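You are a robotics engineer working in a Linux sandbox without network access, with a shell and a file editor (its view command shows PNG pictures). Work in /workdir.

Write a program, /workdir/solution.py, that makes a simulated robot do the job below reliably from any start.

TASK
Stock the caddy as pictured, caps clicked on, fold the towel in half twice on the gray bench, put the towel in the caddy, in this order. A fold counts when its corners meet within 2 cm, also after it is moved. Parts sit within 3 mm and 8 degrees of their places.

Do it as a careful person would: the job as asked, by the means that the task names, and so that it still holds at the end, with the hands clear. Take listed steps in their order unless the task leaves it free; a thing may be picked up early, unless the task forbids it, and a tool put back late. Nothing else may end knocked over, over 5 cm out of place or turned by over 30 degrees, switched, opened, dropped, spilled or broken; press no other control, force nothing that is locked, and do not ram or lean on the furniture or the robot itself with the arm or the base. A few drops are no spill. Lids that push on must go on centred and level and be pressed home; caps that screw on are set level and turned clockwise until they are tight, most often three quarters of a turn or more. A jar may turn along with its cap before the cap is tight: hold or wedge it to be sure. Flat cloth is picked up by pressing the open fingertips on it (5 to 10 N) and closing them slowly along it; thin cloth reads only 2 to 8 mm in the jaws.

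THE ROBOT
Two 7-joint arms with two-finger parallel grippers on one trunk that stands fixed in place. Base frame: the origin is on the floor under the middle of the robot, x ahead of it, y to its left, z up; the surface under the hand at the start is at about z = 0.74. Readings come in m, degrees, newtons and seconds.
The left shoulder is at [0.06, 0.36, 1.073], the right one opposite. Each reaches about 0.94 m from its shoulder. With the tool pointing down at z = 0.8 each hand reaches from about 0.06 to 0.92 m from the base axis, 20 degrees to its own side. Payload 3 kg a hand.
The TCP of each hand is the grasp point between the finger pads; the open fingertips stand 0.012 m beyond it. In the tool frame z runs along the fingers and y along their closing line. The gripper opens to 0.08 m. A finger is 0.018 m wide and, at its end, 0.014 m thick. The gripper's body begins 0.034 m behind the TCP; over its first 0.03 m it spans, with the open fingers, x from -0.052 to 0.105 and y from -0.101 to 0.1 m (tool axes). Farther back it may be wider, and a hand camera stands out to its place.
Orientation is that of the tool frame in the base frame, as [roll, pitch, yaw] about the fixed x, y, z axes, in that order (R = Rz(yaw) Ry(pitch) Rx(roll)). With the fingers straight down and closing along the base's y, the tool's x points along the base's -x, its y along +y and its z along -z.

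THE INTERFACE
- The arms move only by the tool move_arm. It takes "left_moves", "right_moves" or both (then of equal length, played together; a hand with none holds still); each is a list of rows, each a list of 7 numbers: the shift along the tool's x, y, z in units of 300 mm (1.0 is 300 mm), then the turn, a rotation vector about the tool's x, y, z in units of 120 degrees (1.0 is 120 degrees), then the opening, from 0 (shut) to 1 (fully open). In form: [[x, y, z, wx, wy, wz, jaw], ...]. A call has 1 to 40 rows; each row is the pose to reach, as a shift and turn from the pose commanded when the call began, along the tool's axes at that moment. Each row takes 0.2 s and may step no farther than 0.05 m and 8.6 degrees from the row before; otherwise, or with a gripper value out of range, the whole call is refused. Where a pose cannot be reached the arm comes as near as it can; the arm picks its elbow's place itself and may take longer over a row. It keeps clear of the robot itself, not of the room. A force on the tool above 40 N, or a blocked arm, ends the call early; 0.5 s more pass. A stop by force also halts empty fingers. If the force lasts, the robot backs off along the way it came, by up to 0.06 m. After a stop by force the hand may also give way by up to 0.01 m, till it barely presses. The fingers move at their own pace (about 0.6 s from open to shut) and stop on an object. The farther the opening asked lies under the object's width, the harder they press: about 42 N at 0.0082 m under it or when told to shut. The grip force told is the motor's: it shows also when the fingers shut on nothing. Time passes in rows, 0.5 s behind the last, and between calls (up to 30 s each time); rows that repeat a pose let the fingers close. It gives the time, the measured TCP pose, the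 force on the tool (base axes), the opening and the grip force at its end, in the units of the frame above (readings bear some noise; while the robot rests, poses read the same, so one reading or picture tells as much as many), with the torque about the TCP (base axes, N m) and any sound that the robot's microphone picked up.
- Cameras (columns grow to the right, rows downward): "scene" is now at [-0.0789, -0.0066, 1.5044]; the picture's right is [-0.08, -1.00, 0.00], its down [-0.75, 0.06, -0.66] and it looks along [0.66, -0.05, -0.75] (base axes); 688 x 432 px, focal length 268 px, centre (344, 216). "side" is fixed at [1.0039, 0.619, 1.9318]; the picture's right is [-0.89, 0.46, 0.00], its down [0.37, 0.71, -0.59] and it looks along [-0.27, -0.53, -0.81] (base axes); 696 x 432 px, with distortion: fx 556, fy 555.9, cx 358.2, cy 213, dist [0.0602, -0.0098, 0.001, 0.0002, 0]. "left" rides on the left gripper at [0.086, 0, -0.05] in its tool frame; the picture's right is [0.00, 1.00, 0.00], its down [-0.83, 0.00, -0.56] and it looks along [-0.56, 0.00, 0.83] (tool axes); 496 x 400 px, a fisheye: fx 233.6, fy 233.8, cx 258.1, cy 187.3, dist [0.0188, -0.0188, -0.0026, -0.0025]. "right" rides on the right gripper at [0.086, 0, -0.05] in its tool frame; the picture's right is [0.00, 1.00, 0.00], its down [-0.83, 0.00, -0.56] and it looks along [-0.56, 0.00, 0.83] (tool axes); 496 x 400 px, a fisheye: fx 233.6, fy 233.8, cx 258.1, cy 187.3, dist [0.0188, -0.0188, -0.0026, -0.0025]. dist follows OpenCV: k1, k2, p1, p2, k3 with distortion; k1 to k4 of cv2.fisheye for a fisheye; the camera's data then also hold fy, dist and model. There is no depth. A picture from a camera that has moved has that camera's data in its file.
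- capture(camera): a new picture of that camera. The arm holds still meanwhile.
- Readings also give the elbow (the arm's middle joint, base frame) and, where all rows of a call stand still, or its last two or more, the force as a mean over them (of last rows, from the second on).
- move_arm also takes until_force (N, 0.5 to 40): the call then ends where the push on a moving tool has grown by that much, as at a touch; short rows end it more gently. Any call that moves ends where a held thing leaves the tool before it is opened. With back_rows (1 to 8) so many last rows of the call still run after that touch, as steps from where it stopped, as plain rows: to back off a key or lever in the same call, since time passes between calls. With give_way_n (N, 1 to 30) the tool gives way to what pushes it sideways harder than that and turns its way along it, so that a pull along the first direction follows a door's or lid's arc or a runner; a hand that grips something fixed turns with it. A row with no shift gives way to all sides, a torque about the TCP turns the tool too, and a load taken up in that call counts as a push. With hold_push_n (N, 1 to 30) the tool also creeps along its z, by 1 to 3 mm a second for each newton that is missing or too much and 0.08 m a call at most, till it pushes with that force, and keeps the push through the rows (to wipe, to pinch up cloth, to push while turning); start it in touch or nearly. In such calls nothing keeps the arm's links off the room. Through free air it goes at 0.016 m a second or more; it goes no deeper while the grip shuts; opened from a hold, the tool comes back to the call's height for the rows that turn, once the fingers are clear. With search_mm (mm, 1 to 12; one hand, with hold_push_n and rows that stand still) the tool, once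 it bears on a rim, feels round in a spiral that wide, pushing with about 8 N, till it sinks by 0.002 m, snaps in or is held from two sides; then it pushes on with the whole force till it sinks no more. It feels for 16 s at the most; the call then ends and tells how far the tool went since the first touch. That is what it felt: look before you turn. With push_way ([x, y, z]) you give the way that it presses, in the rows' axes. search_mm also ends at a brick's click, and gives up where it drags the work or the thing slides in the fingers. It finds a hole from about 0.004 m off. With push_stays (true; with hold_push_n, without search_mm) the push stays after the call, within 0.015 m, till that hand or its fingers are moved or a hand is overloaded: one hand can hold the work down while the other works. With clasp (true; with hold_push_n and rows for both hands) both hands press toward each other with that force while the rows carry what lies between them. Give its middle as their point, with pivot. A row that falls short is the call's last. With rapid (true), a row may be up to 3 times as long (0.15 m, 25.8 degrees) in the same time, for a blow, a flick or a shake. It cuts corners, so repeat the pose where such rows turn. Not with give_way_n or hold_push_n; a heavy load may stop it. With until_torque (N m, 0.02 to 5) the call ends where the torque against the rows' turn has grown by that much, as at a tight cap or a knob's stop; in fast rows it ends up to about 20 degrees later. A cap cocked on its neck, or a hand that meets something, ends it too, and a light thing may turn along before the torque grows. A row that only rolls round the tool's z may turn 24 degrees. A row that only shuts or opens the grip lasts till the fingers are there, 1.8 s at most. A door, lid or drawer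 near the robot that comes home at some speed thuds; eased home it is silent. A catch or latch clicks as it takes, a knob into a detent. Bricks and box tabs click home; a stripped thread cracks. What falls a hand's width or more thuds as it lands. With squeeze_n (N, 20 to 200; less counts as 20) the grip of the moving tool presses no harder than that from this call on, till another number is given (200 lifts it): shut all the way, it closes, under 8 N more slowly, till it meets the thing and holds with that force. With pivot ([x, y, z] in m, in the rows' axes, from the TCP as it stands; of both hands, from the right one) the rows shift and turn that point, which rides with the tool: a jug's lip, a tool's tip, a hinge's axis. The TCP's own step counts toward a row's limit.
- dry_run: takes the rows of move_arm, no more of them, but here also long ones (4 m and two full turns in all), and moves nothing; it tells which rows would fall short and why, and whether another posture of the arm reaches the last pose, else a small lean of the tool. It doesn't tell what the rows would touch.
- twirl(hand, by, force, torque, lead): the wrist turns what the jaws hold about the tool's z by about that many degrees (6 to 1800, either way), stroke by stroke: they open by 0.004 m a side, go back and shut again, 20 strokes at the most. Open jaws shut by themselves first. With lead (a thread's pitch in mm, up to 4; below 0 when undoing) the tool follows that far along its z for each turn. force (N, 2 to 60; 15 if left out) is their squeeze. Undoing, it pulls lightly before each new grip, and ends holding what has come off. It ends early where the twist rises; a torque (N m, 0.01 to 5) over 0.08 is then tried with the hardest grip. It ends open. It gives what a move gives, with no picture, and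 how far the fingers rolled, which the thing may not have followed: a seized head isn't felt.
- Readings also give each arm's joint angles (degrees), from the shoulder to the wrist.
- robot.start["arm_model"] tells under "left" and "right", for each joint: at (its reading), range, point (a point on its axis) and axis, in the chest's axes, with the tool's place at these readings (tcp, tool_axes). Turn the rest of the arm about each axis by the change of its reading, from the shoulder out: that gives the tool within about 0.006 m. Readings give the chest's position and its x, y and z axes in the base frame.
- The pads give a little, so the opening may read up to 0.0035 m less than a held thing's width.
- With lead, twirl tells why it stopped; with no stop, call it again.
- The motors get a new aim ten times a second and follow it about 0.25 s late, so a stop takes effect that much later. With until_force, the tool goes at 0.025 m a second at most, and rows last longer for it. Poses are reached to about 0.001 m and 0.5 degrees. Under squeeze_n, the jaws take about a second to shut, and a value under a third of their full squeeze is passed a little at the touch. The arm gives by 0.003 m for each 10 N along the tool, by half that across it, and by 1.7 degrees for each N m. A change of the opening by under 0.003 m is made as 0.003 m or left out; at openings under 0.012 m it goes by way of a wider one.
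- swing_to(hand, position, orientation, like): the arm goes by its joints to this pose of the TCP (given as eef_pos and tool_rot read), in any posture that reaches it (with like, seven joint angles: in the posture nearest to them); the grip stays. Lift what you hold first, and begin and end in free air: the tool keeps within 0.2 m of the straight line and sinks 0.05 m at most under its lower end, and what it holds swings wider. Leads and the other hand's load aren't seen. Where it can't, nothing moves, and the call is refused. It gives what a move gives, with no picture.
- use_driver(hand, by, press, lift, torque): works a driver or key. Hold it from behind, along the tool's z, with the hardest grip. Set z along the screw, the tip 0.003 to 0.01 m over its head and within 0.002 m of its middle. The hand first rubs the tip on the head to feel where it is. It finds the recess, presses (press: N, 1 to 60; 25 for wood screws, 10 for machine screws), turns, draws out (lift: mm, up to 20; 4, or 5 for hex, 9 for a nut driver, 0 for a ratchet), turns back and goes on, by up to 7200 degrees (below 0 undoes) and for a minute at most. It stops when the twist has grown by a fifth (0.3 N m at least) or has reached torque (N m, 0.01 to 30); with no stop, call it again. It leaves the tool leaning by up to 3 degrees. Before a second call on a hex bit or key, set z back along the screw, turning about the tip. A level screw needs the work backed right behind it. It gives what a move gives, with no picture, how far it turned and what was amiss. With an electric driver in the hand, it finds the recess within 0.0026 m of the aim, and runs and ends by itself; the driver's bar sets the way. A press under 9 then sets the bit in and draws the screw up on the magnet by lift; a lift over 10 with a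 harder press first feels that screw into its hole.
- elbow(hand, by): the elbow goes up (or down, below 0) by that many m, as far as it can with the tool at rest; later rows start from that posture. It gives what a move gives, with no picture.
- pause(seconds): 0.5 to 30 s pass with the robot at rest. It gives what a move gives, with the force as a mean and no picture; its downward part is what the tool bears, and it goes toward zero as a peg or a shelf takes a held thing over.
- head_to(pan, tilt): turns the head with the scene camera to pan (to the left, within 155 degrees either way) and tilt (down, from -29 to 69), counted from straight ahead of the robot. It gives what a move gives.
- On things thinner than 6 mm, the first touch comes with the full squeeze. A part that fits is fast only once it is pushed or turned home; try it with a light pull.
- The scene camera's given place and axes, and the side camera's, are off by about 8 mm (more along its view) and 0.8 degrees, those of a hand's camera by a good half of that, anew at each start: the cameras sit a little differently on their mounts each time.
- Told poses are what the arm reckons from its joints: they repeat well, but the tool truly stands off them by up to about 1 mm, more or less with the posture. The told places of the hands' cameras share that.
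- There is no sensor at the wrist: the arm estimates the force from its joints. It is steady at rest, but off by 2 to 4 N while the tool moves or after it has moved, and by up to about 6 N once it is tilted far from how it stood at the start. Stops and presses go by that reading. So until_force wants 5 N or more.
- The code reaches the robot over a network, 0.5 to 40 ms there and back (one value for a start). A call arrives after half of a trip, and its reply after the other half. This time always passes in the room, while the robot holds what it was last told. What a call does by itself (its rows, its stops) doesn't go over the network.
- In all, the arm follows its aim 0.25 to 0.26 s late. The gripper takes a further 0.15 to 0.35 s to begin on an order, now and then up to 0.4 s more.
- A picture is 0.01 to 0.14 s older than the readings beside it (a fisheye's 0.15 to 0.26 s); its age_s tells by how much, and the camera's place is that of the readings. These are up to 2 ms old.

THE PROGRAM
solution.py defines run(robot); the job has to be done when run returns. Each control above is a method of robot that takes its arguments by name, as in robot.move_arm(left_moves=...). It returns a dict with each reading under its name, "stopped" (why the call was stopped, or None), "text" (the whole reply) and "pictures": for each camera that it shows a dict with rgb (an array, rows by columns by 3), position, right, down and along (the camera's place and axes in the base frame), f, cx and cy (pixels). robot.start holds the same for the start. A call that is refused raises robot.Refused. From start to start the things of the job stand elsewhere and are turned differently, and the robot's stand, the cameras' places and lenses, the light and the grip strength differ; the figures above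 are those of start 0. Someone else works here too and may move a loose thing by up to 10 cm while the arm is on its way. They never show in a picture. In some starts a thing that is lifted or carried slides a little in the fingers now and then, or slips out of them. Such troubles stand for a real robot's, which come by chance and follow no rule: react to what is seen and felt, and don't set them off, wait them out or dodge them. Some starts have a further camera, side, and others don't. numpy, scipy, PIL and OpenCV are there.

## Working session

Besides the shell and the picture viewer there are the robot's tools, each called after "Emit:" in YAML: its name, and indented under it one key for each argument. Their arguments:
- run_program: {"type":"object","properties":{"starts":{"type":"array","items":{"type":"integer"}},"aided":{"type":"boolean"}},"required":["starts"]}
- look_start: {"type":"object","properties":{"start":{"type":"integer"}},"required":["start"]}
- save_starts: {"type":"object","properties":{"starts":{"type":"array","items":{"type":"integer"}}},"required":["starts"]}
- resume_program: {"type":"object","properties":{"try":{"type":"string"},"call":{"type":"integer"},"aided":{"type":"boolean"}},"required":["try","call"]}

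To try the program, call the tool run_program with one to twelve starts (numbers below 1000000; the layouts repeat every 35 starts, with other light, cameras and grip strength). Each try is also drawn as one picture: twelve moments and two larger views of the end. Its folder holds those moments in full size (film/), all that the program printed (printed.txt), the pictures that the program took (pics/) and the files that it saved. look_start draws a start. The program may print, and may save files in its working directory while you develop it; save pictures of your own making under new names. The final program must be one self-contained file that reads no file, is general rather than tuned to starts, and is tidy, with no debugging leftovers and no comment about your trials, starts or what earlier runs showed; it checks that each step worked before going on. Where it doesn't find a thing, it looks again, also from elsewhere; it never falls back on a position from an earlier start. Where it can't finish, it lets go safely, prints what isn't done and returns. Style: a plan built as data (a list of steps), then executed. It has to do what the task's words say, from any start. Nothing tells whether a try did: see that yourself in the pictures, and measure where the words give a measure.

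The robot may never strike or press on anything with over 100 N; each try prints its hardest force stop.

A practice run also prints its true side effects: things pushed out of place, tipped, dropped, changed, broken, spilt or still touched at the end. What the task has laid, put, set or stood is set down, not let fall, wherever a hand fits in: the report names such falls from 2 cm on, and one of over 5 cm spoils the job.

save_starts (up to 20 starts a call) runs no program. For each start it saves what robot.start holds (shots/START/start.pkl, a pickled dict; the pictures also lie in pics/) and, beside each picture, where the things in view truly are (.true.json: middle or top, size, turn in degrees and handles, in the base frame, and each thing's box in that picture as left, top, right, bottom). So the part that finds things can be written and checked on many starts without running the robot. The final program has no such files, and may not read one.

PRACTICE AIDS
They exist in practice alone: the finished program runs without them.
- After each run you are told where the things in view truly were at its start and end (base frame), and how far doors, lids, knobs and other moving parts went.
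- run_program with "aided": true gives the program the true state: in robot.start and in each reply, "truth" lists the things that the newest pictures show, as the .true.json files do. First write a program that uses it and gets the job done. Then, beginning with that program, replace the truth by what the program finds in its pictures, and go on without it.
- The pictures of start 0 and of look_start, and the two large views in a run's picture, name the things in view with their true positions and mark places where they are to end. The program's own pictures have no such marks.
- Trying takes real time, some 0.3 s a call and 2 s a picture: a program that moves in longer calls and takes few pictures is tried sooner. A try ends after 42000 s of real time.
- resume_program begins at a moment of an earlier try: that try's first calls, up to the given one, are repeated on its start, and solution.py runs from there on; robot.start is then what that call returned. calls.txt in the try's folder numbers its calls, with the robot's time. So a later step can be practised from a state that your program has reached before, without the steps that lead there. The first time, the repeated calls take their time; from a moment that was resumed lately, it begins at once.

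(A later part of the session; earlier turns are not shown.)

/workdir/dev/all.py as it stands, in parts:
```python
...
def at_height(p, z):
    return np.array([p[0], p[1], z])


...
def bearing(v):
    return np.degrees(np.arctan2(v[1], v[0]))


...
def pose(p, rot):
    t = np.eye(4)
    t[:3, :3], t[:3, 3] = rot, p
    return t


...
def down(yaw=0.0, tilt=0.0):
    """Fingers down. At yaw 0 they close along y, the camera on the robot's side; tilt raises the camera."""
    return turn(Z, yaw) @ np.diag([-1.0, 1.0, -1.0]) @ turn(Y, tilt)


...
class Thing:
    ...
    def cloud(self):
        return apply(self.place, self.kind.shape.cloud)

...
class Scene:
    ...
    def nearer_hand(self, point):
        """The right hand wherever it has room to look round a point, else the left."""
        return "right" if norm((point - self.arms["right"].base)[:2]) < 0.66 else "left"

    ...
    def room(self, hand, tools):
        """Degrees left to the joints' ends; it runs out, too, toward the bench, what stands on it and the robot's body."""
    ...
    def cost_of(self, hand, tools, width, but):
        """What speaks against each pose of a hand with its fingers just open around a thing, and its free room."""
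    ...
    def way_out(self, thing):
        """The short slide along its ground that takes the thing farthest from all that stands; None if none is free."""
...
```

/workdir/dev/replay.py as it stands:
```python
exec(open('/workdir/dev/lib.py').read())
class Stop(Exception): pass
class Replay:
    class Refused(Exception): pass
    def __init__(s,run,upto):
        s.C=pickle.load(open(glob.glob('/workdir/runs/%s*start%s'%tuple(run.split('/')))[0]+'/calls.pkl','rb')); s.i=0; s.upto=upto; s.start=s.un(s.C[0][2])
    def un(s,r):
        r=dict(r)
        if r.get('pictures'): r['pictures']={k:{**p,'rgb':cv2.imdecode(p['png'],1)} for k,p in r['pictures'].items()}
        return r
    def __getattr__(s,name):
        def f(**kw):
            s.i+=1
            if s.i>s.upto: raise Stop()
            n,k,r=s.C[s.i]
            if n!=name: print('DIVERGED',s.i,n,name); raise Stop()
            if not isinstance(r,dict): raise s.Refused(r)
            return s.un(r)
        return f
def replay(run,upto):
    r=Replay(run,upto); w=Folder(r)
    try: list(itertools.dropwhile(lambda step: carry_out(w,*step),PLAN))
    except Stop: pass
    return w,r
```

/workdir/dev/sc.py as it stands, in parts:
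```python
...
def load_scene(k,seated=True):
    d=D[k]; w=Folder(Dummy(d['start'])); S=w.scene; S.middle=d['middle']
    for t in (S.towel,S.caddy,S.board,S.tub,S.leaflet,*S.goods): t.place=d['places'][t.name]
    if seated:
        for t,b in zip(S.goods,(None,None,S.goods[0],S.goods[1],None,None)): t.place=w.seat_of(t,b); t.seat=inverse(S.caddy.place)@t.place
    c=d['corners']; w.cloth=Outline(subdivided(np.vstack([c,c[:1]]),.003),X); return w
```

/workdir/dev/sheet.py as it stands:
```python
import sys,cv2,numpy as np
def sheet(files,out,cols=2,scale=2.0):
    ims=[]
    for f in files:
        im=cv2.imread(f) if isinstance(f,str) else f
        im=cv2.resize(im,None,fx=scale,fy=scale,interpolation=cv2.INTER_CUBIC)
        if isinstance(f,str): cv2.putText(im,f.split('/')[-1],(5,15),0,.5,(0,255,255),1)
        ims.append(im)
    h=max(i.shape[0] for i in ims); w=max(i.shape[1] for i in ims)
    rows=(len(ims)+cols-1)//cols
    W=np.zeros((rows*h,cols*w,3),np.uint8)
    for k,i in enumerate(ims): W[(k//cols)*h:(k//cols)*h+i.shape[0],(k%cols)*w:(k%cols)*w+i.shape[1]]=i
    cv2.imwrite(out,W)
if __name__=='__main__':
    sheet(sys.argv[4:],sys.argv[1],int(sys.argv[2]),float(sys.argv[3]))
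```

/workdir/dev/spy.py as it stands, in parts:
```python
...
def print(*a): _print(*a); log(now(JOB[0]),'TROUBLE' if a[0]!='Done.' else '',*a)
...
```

```bash
cd /workdir && cat dev/sc.py && cat > /tmp/t1.py <<'E'
exec(open('/workdir/dev/sc.py').read())
w=load_scene(3,False)
s=w.scene
for t in s.goods+[s.tub,s.board,s.towel]:
    print(t.name, np.round(t.place[:3,3],3), np.round(t.place[:3,2],2), round(float(bearing(t.place[:3,0]))))
for th in s.goods[:2]:
    hs=th.cloud()[:,2]
    if np.ptp(hs)>0.045: continue
    print(th.name,'way',s.way_out(th))
    for along in (-0.03,-0.02,-0.01,0,0.01):
      for yaw in (0,90,180,270):
        top=at_height(th.place[:3,3]+along*th.place[:3,2],hs.max()+0.012)
        tools=np.array([pose(top,down(bearing(th.place[:3,2])+yaw))])
        hand=s.nearer_hand(top)
        print(along,yaw,hand,s.cost_of(hand,tools,0.018,[th]), s.room(hand,tools)[0].round(1))
E
python /tmp/t1.py; ls runs 2>/dev/null | tail -3; ls | head -30
```

```text
exec(open('/workdir/dev/replay.py').read())
D=pickle.load(open('/workdir/dev/scenes.pkl','rb'))
class Dummy:
    def __init__(s,start): s.start=start
def load_scene(k,seated=True):
    d=D[k]; w=Folder(Dummy(d['start'])); S=w.scene; S.middle=d['middle']
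    for t in (S.towel,S.caddy,S.board,S.tub,S.leaflet,*S.goods): t.place=d['places'][t.name]
    if seated:
        for t,b in zip(S.goods,(None,None,S.goods[0],S.goods[1],None,None)): t.place=w.seat_of(t,b); t.seat=inverse(S.caddy.place)@t.place
    c=d['corners']; w.cloth=Outline(subdivided(np.vstack([c,c[:1]]),.003),X); return w
polish bottle [0.682 0.291 0.758] [-0.43  0.9  -0.  ] 96
cleaner bottle [0.809 0.16  0.758] [1. 0. 0.] -180
first cap [0.567 0.202 0.76 ] [0. 0. 1.] -2
second cap [0.7   0.056 0.748] [0. 0. 1.] -3
red block [0.663 0.16  0.781] [0. 0. 1.] -168
blue block [0.644 0.097 0.781] [-0. -0.  1.] 152
tub [0.816 0.359 0.77 ] [0. 0. 1.] 1
board [0.626 0.149 0.745] [-0. -0.  1.] 0
towel [ 0.67  -0.174  0.741] [ 0. -0.  1.] -3
polish bottle way [-0.05  0.    0.  ]
-0.03 0 left (array([inf]), array([0.])) [-4.8]
-0.03 90 left (array([0.253]), array([0.0122])) [59.]
-0.03 180 left (array([inf]), array([0.])) [59.]
-0.03 270 left (array([0.197]), array([0.0122])) [59.1]
-0.02 0 left (array([inf]), array([0.])) [-4.1]
-0.02 90 left (array([0.2548]), array([0.0128])) [59.8]
-0.02 180 left (array([inf]), array([0.])) [59.8]
-0.02 270 left (array([0.1952]), array([0.0128])) [59.8]
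-0.01 0 left (array([inf]), array([0.])) [-3.3]
-0.01 90 left (array([0.2567]), array([0.0129])) [60.5]
-0.01 180 left (array([inf]), array([0.])) [60.5]
-0.01 270 left (array([0.1933]), array([0.0129])) [60.5]
0 0 left (array([inf]), array([0.])) [-2.5]
0 90 left (array([0.2587]), array([0.0122])) [60.5]
0 180 left (array([inf]), array([0.])) [61.1]
0 270 left (array([0.1913]), array([0.0122])) [61.1]
0.01 0 left (array([inf]), array([0.])) [-1.7]
0.01 90 left (array([0.2607]), array([0.0122])) [59.7]
0.01 180 left (array([inf]), array([0.])) [61.8]
0.01 270 left (array([0.1894]), array([0.0122])) [61.8]
cleaner bottle way [ 0.0433 -0.025   0.    ]
-0.03 0 left (array([0.1813]), array([0.0108])) [42.]
-0.03 90 left (array([0.7301]), array([0.0108])) [13.4]
-0.03 180 left (array([0.2985]), array([0.0339])) [42.]
-0.03 270 left (array([0.1033]), array([0.0108])) [42.]
-0.02 0 left (array([0.1808]), array([0.0108])) [37.7]
-0.02 90 left (array([0.6796]), array([0.011])) [13.6]
-0.02 180 left (array([0.299]), array([0.0341])) [37.7]
-0.02 270 left (array([0.0946]), array([0.011])) [38.4]
-0.01 0 left (array([0.1505]), array([0.0135])) [33.2]
-0.01 90 left (array([0.6188]), array([0.0162])) [13.8]
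-0.01 180 left (array([0.2995]), array([0.0342])) [33.2]
-0.01 270 left (array([0.0745]), array([0.0162])) [33.8]
0 0 left (array([0.15]), array([0.0211])) [28.6]
0 90 left (array([0.5795]), array([0.0246])) [14.]
0 180 left (array([0.3]), array([0.0344])) [28.6]
0 270 left (array([0.075]), array([0.0246])) [28.6]
0.01 0 left (array([0.1496]), array([0.0301])) [22.4]
0.01 90 left (array([0.5412]), array([0.0339])) [14.2]
0.01 180 left (array([0.3004]), array([0.0346])) [22.3]
0.01 270 left (array([0.0754]), array([0.0319])) [22.4]
064_start1119
065_start1119
067_start1088
dev
log.txt
pics
runs
shots
solution.py
src
start0
```

```bash
cd /workdir && ls 067_start1088 067_start1088/pics | head -60; cat 067_start1088/printed.txt | tail -20; grep -n "TUB\b\|^BOARD\|^BOTTLE" src/c_shapes.py; cat dev/pics.py
```

```text
89:BOARD_TOP = BENCH + 0.012
94:BOTTLE = Kind("bottle", solid(circle(0.036), [(0.95, -0.0435), (1, -0.0425), (1, 0.0225), (0.5, 0.0325), (0.5, 0.0435)],
100:BOARD = Kind("board", plate([rectangle(0.24, 0.16)], 0.006, 0.01,
103:TUB = Kind("tub", solid(rectangle(0.218, 0.138), [(0.93, -0.03), (1, 0.03)], 0.01), turned(UPRIGHT, -90, 90, 10), 0.012, 0.35)
import sys,pickle,glob,cv2
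sys.path.insert(0,'/workdir/dev')
from sheet import sheet
cols,scale=int(sys.argv[1]),float(sys.argv[2]); ims=[]
for a in sys.argv[3:]:
    tag,st,nos=a.split('/'); run=glob.glob('/workdir/runs/%s*start%s'%(tag,st))[0]; C=pickle.load(open(run+'/calls.pkl','rb'))
    if '-' in nos: lo,hi=map(int,nos.split('-')); N=[i for i in range(lo,min(hi+1,len(C))) if C[i][0]=='capture']
    else: N=map(int,nos.split(','))
    for i in N:
        for p in C[i][2]['pictures'].values():
            im=cv2.imdecode(p['png'],1)[...,::-1].copy(); cv2.putText(im,'%s#%d'%(st,i),(3,14),0,.5,(0,255,255),1); ims.append(im)
sheet(ims,'/workdir/dev/a.png',cols,scale)ls: cannot access '067_start1088': No such file or directory
ls: cannot access '067_start1088/pics': No such file or directory
cat: 067_start1088/printed.txt: No such file or directory
```

```bash
cd /workdir && ls runs/067_start1088 runs/067_start1088/pics | head -60; tail -20 runs/067_start1088/printed.txt; python dev/pics.py 3 1 067/1088/0-30
```

```text
runs/067_start1088:
calls.pkl
calls.txt
film
film.png
log.txt
pics
printed.txt
solution.py

runs/067_start1088/pics:
000_left.json
000_left.png
000_right.json
000_right.png
000_scene.json
000_scene.png
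000_side.json
000_side.png
001_scene.json
001_scene.png
004_left.json
004_left.png
006_right.json
006_right.png
010_left.json
010_left.png
012_right.json
012_right.png
016_left.json
016_left.png
018_right.json
018_right.png
022_left.json
022_left.png
024_right.json
024_right.png
028_left.json
028_left.png
030_right.json
030_right.png
034_left.json
034_left.png
036_right.json
036_right.png
042_left.json
042_left.png
045_right.json
045_right.png
049_left.json
049_left.png
051_right.json
051_right.png
055_left.json
055_left.png
057_right.json
057_right.png
060_left.json
060_left.png
063_right.json
stock the polish bottle: no grip is free on the polish bottle
stock the polish bottle: no grip is free on the polish bottle
stock the polish bottle: no grip is free on the polish bottle
stock the polish bottle: no grip is free on the polish bottle
Not done: stock the polish bottle, stock the cleaner bottle, cap the polish bottle, cap the cleaner bottle, stock the red block, stock the blue block, fold the towel in half, fold it in half again, find the caddy again, slide the towel next to the caddy, stroke it flat, line it up with the caddy, draw it into the caddy, lay it flat in the bay
```

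View /workdir/dev/a.png

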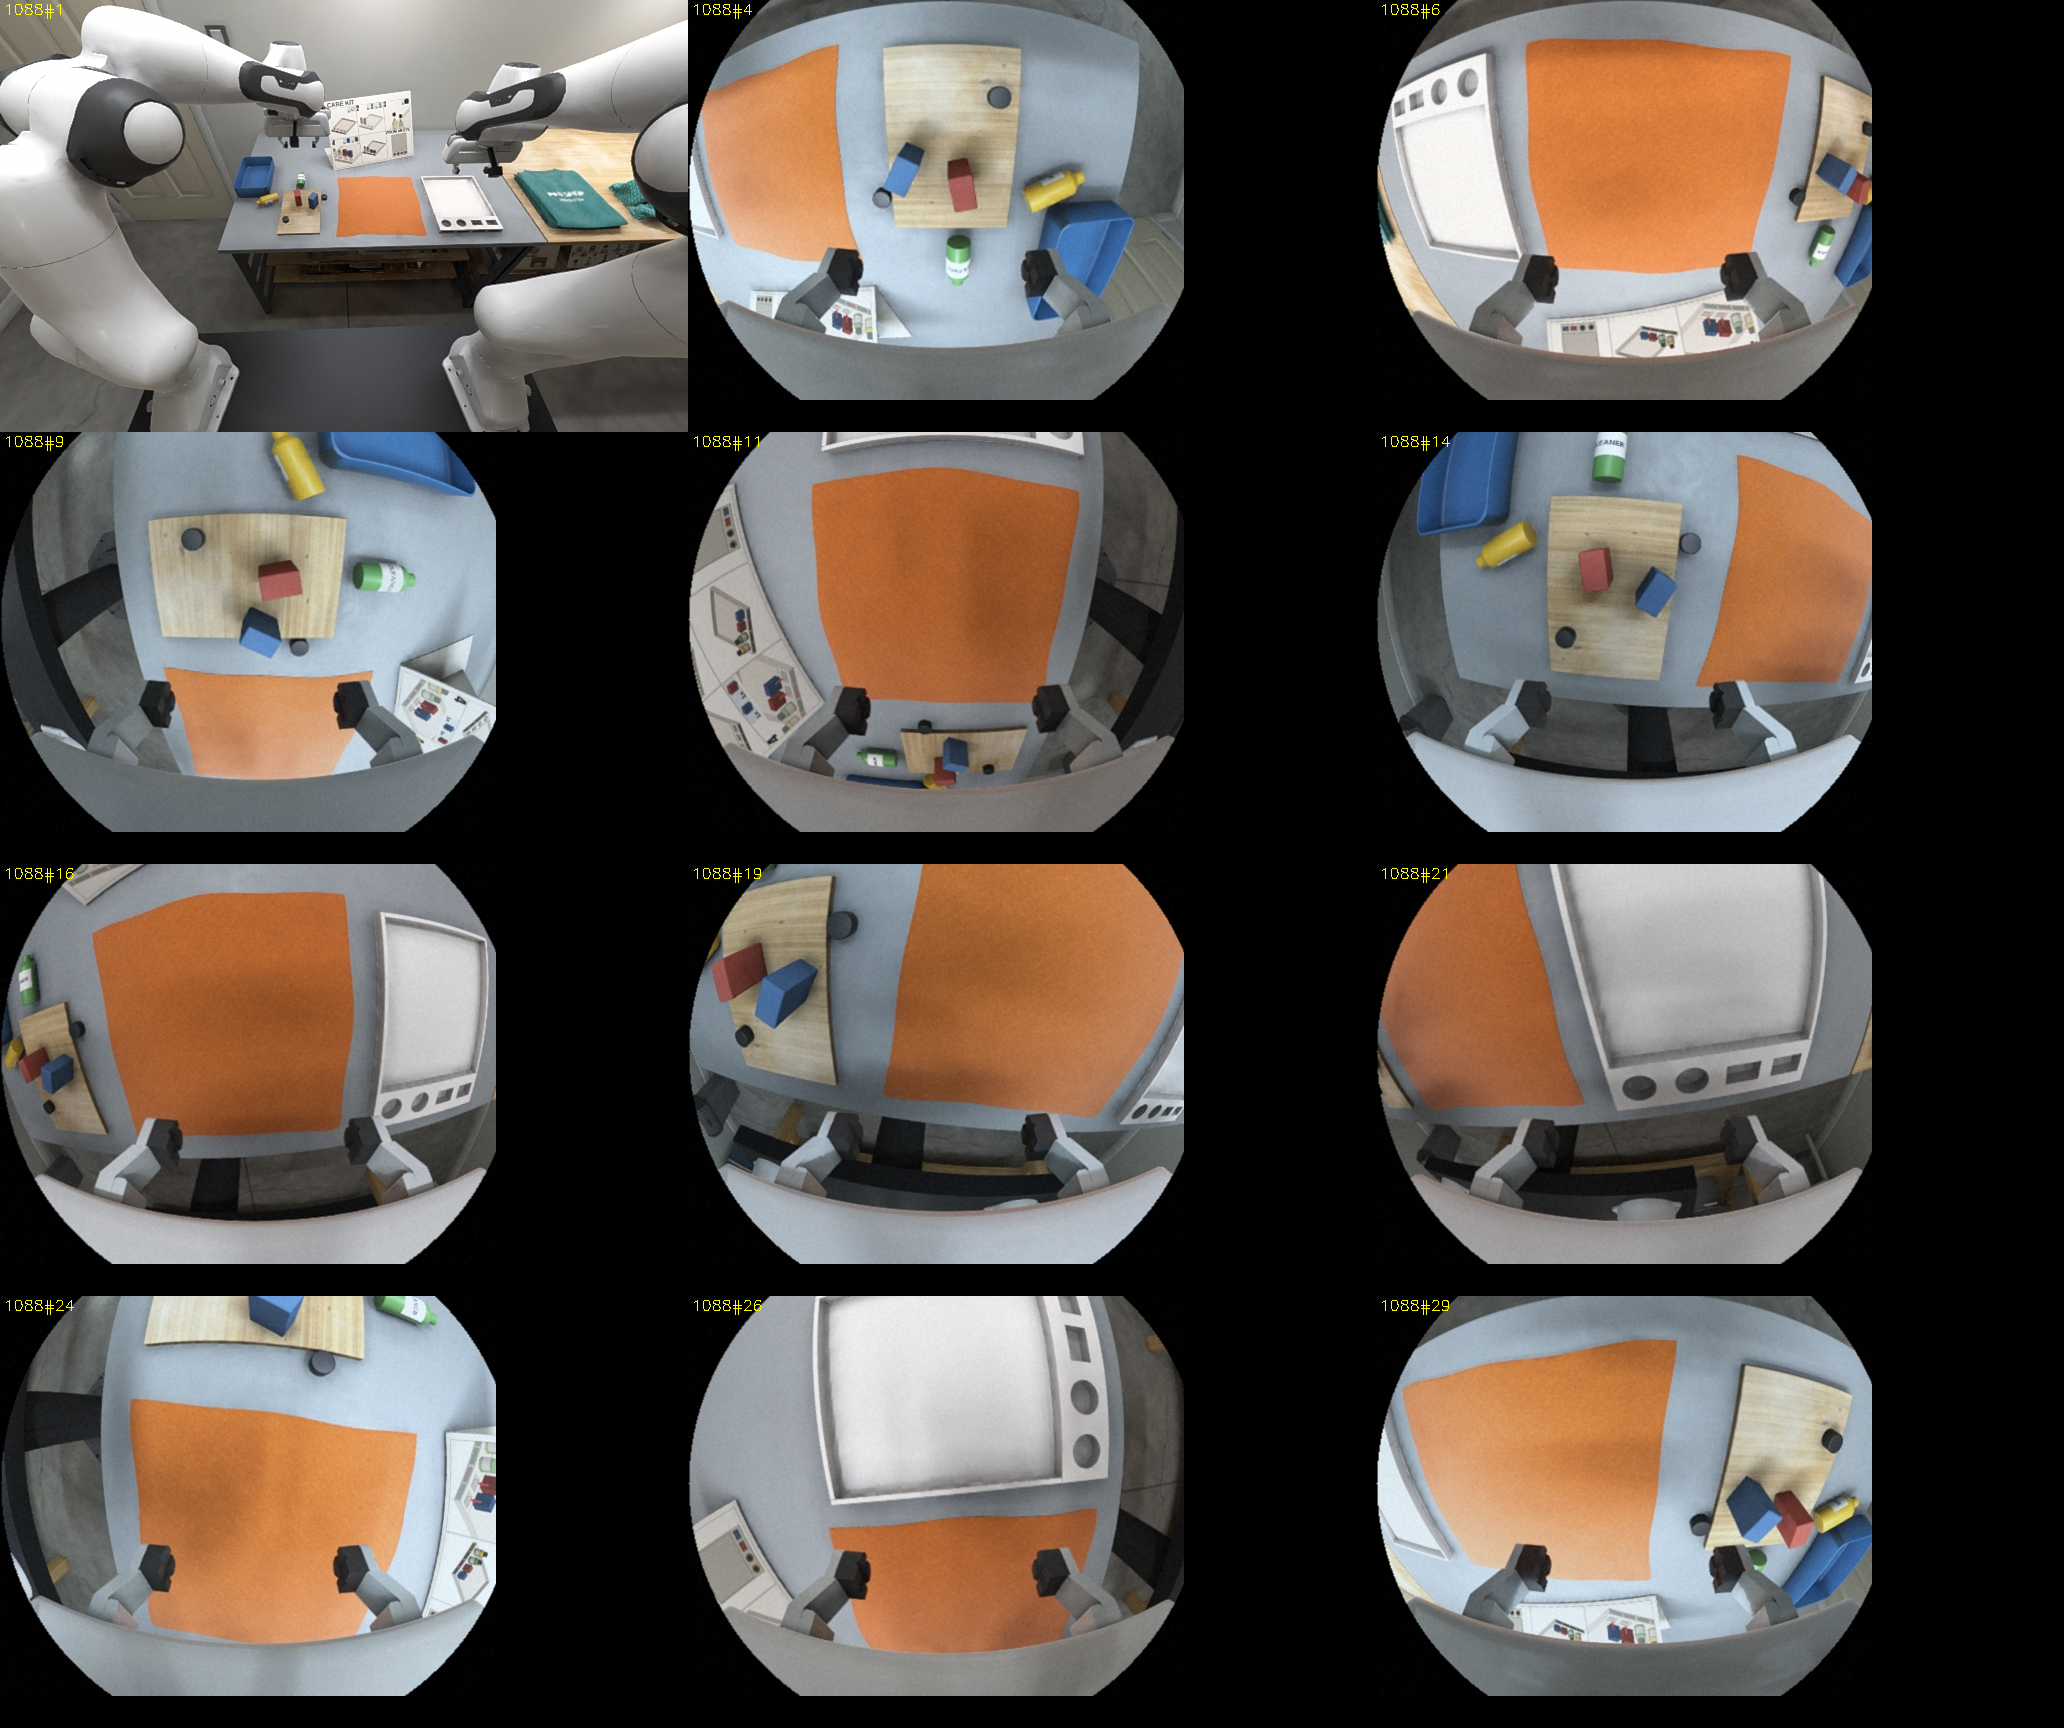

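```bash
cd /workdir && cat src/a_geom.py src/d_motion.py
```

```text
"""Stock the caddy, fold the towel in half twice on the bench and lay it in the caddy."""
import copy
import dataclasses
import itertools

import cv2
import numpy as np
from scipy import ndimage, optimize, spatial
from scipy.spatial.transform import Rotation

X, Y, Z = np.eye(3)
HANDS = ("left", "right")
OTHER = {"left": "right", "right": "left"}
SIDE = {"left": 1, "right": -1}
BENCH = 0.74
OPEN = 0.08


# ---------------------------------------------------------------- geometry

def ramp(value, zero, one):
    return np.clip((value - zero) / (one - zero), 0, 1)


def unit(v):
    v = np.asarray(v, float)
    return v / np.linalg.norm(v, axis=-1, keepdims=True)


def norm(v):
    return np.linalg.norm(v, axis=-1)


def level(v):
    """The horizontal unit vector along v."""
    return unit([v[0], v[1], 0.0])


def at_height(p, z):
    return np.array([p[0], p[1], z])


def turn(axis, degrees):
    return Rotation.from_rotvec(np.asarray(axis, float) * degrees, degrees=True).as_matrix()


def heading(degrees):
    return np.array([np.cos(np.radians(degrees)), np.sin(np.radians(degrees)), 0.0])


def bearing(v):
    return np.degrees(np.arctan2(v[1], v[0]))


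def wrap(degrees, period=360.0):
    return (degrees + period / 2) % period - period / 2


def pose(p, rot):
    t = np.eye(4)
    t[:3, :3], t[:3, 3] = rot, p
    return t


def spun(axis, degrees):
    return pose((0, 0, 0), turn(axis, degrees))


def tilt_of(t):
    return np.degrees(np.arccos(np.clip(t[..., 2, 2], -1, 1)))


def shifted(t, by):
    return pose(t[:3, 3] + by, t[:3, :3])


def inverse(t):
    return pose(-t[:3, :3].T @ t[:3, 3], t[:3, :3].T)


def apply(t, points):
    return np.asarray(points) @ t[:3, :3].T + t[:3, 3]


def down(yaw=0.0, tilt=0.0):
    """Fingers down. At yaw 0 they close along y, the camera on the robot's side; tilt raises the camera."""
    return turn(Z, yaw) @ np.diag([-1.0, 1.0, -1.0]) @ turn(Y, tilt)


def angle_between(a, b):
    return np.degrees(Rotation.from_matrix(a[:3, :3].T @ b[:3, :3]).magnitude())


def blend(a, b, s):
    spin = Rotation.from_matrix(a[:3, :3].T @ b[:3, :3]).as_rotvec()
    return pose(a[:3, 3] + (b[:3, 3] - a[:3, 3]) * s, a[:3, :3] @ Rotation.from_rotvec(spin * s).as_matrix())


class Arm:
    """Kinematics of one arm, for many postures at once; angles in radians."""

    def __init__(self, start, hand):
        model = start["arm_model"][hand]
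        chest = pose(start["chest position"], np.array(start["chest axes"]).T)
        self.hand = hand
        self.zero = np.radians(model["at"])
        self.low, self.high = np.radians(model["range"]).T
        self.points = apply(chest, model["point"])
        self.axes = unit(np.array(model["axis"]) @ chest[:3, :3].T)
        self.tool = chest @ pose(model["tcp"], np.array(model["tool_axes"]).T)
        self.cross = np.array([np.cross(np.eye(3), a) for a in self.axes])
        self.base = self.points[0]

    def forward(self, q):
        """Tool rotations and places, and each joint's axis and point."""
        d = q - self.zero
        rot, pos = np.tile(np.eye(3), (len(q), 1, 1)), np.zeros((len(q), 3))
        axes, points = [], []
        for i, k in enumerate(self.cross):
            axes.append(rot @ self.axes[i])
            points.append(rot @ self.points[i] + pos)
            step = np.eye(3) + np.sin(d[:, i, None, None]) * k + (1 - np.cos(d[:, i, None, None])) * (k @ k)
            rot = rot @ step
            pos = points[-1] - rot @ self.points[i]
        return rot @ self.tool[:3, :3], rot @ self.tool[:3, 3] + pos, np.stack(axes, 1), np.stack(points, 1)

    def roll(self, q):
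        """By how many degrees the last joint is off the middle of its range."""
        return np.degrees(q[:, 6] - (self.low[6] + self.high[6]) / 2)

    def cramped(self, targets):
        """From 0 to 1: how near the shoulder the wrist has to be, so that the elbow swings inward."""
        return ramp(norm(targets[:, :3, 3] - 0.2 * targets[:, :3, 2] - self.base), 0.37, 0.32)

    def seed(self, targets):
        """Elbow-up postures that face the targets, with the last joint turned to suit."""
        wrist = targets[:, :3, 3] - 0.2 * targets[:, :3, 2] - self.base
        inward = -SIDE[self.hand]
        swing = np.outer(self.cramped(targets), [-55 * inward, -70, 75 * inward, 55, 65 * inward, 0, 0])
        q = np.radians([0.0, 25, 0, 110, 0, 45, 0] + swing)
        q[:, 0] += np.arctan2(wrist[:, 1], wrist[:, 0]) * self.axes[0, 2]
        rot, _, axes, _ = self.forward(q)
        want, have, spin = targets[:, :3, 0], rot[:, :, 0], axes[:, 6]
        roll = np.arctan2(np.sum(np.cross(have, want) * spin, 1), np.sum(have * want, 1))
        middle = (self.low[6] + self.high[6]) / 2
        q[:, 6] = wrap(roll - middle, 2 * np.pi) + middle
        return q

    def solve(self, targets, q=None, rounds=30):
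        """Elbow-up postures for the targets, and the room (degrees) each leaves to the joints' ends."""
        targets = np.asarray(targets).reshape(-1, 4, 4)
        q = self.seed(targets) if q is None else np.array(np.broadcast_to(q, (len(targets), 7)))
        cramped = self.cramped(targets)
        for i in range(rounds + 1):
            rot, pos, axes, points = self.forward(q)
            spin = Rotation.from_matrix(targets[:, :3, :3] @ rot.transpose(0, 2, 1)).as_rotvec()
            error = np.hstack([targets[:, :3, 3] - pos, 0.3 * spin])
            if i == rounds:
                break
            jac = np.concatenate([np.cross(axes, pos[:, None] - points), 0.3 * axes], 2).transpose(0, 2, 1)
            jt = jac.transpose(0, 2, 1)
            inv = jt @ np.linalg.inv(jac @ jt + 2e-4 * np.eye(6))
            wish = np.zeros_like(q)
            if i < rounds - 6:
                wish[:, 2] = -0.5 * q[:, 2] * (1 - cramped)
                wish[:, 4] = (-1.3 * SIDE[self.hand] - q[:, 4]) * cramped
            step = wish + (inv @ (error - (jac @ wish[..., None])[..., 0])[..., None])[..., 0]
            q = q + step * np.minimum(1, 0.4 / (np.abs(step).max(1, keepdims=True) + 1e-9))
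        room = np.minimum(q - self.low, self.high - q)
        room[:, 3] = np.minimum(2 * room[:, 3], q[:, 3] - np.radians(30))
        return q, np.where(norm(error) < 0.001, np.degrees(room.min(1)), -1000 * norm(error))

    def eased(self, tool):
        """The pose, brought as far toward the shoulder or away from it as it takes neither to stretch nor to fold the arm."""
        reach = norm(tool[:3, 3] - 0.2 * tool[:3, 2] - self.base)
        inward = level(self.base - tool[:3, 3])
        if reach < 0.68:
            return shifted(tool, inward * min(reach - 0.3, 0))
        tools = np.array([shifted(tool, inward * by) for by in np.arange(0, 0.2, 0.01)])
        q, room = self.solve(tools, rounds=15)
        return tools[np.argmax((q[:, 3] > np.radians(38)) & (room > -1))]


# ---------------------------------------------------------------- motion

class Trouble(Exception):
    """A step cannot go on as planned."""


class Body:
    """Both arms, driven by poses in the base frame and openings in metres."""

    def __init__(self, robot):
        self.robot = robot
        self.reply = robot.start
        self.arms = {h: Arm(robot.start, h) for h in HANDS}
        self.jaw = {h: min(self.width(h), OPEN) for h in HANDS}
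        self.mount = {h: np.zeros(6) for h in HANDS}
        self.clicked = False

    def tcp(self, hand):
        rot = Rotation.from_euler("xyz", self.reply[hand + "_tool_rot"], degrees=True)
        return pose(self.reply[hand + "_eef_pos"], rot.as_matrix())

    def joints(self, hand):
        return np.radians(self.reply[hand + "_joint angles"])

    def width(self, hand):
        return self.reply[hand + "_gripper_width"]

    def force(self, hand):
        return np.array(self.reply[hand + "_force"])

    def rows(self, hand, path, jaws):
        steps = inverse(self.tcp(hand)) @ np.array(path)
        spins = Rotation.from_matrix(steps[:, :3, :3]).as_rotvec(degrees=True)
        return np.column_stack([steps[:, :3, 3] / 0.3, spins / 120, np.clip(jaws, 0, OPEN) / OPEN]).tolist()

    def play(self, paths, jaws, **options):
        """Runs one row for each pose, till one falls short; tells why it was stopped, if it was."""
        for first in range(0, len(jaws), 40):
            part, moves = slice(first, first + 40), {}
            for hand, path in paths.items():
                grip = [self.jaw[hand] if j is None else j for j in jaws[part]]
                moves[hand + "_moves"] = self.rows(hand, path[part], grip)
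                self.jaw[hand] = grip[-1]
            self.reply = self.robot.move_arm(**moves, **options)
            self.clicked |= "snap" in self.reply.get("heard", "")
            if self.reply["stopped"] or "out of reach" in self.reply["text"]:
                break
        return self.reply["stopped"]

    def could_follow(self, paths):
        """Whether the hands could travel to their paths and follow them together."""
        paths = {hand: self.route(hand, path[0], 0.95)[1:] + path[1:] for hand, path in paths.items()}
        moves = {hand + "_moves": self.rows(hand, path, [0.06] * len(path)) for hand, path in paths.items()}
        return "fall short" not in self.robot.dry_run(**moves)["text"]

    def move(self, goals, jaw=None, step=0.04, rows=1, **options):
        """Takes each hand through its pose or poses, the hands in step."""
        legs = {h: [self.tcp(h), *np.reshape(g, (-1, 4, 4))] for h, g in goals.items()}
        paths = {h: [] for h in goals}
        for ends in zip(*(zip(leg, leg[1:]) for leg in legs.values())):
            count = max(max(norm(b[:3, 3] - a[:3, 3]) / step, (a[2, 3] - b[2, 3]) / 0.022, angle_between(a, b) / 7.5, rows)
                        for a, b in ends)
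            for hand, (a, b) in zip(goals, ends):
                paths[hand] += [blend(a, b, s) for s in np.linspace(0, 1, int(np.ceil(count)) + 1)[1:]]
        return self.play(paths, [jaw] * len(paths[hand]), **options)

    def shift(self, hands, by, **options):
        return self.move({h: shifted(self.tcp(h), by) for h in hands}, **options)

    def route(self, hand, goal, height):
        """Up to the height, across and down, turning the way that the joints would."""
        arm, start, now = self.arms[hand], self.tcp(hand), self.joints(hand)
        a, b = (at_height(t[:3, 3], max(t[2, 3], height)) for t in (start, goal))
        shares = np.linspace(0, 1, 4)
        rots = arm.forward(now + shares[:, None] * (arm.solve(goal)[0] - now))[0]
        rots[0], rots[-1] = start[:3, :3], goal[:3, :3]
        return [arm.eased(pose(a + (b - a) * s, rot)) for s, rot in zip(shares, rots)] + [goal]

    def travel(self, goals, height=0.0, jaw=None):
        """A move through free air that has to arrive."""
        stopped = self.move({h: self.route(h, g, height) for h, g in goals.items()}, jaw)
        if stopped:
            raise Trouble(stopped)
        for hand, goal in goals.items():
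            if not self.is_at(hand, goal):
                self.unwind(hand, goal)

    def is_at(self, hand, goal):
        return norm(self.tcp(hand)[:3, 3] - goal[:3, 3]) < 0.008 and angle_between(self.tcp(hand), goal) < 3

    def rise(self, hand, height):
        """Raises the hand; where it does not get there, it first turns the wrist's joints off their ends."""
        arm = self.arms[hand]
        for margin in 0, 0.3, 0.3:
            place, q = self.tcp(hand)[:3, 3], self.joints(hand)
            if place[2] < height - 0.01:
                q[4:] = np.clip(q, arm.low + margin, arm.high - margin)[4:]
                rot = arm.forward(q[None])[0][0]
                self.move({hand: [pose(place + 0.01 * Z, rot), arm.eased(pose(at_height(place, height), rot))]}, step=0.025)

    def twist(self, hand):
        """By how many degrees the shoulder is off the plain elbow-up posture."""
        return np.degrees(abs(self.joints(hand) - self.arms[hand].solve(self.tcp(hand))[0][0])[:3].max())

    def unwind(self, hand, goal):
        """Reaches the goal from above by a swing into an elbow-up posture."""
        self.rise(hand, 0.97)
        high = self.arms[hand].eased(shifted(goal, Z * max(0.97 - goal[2, 3], 0)))
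        try:
            self.reply = self.robot.swing_to(
                hand=hand, position=high[:3, 3].tolist(), like=np.degrees(self.arms[hand].solve(high)[0][0]).tolist(),
                orientation=Rotation.from_matrix(goal[:3, :3]).as_euler("xyz", degrees=True).tolist())
        except self.robot.Refused as refusal:
            raise Trouble(f"the {hand} hand cannot get there: {refusal}") from None
        if self.move({hand: goal}) or not self.is_at(hand, goal):
            raise Trouble(f"the {hand} hand fell short")

    def rest(self):
        self.reply = self.robot.pause(seconds=0.5)

    def look(self, hand):
        """A picture of the hand's camera, taken once the arm has come to rest."""
        self.rest()
        picture = self.robot.capture(camera=hand)["pictures"][hand]
        return View(picture, hand, self.tcp(hand), self.width(hand)).corrected(self.mount[hand])
```

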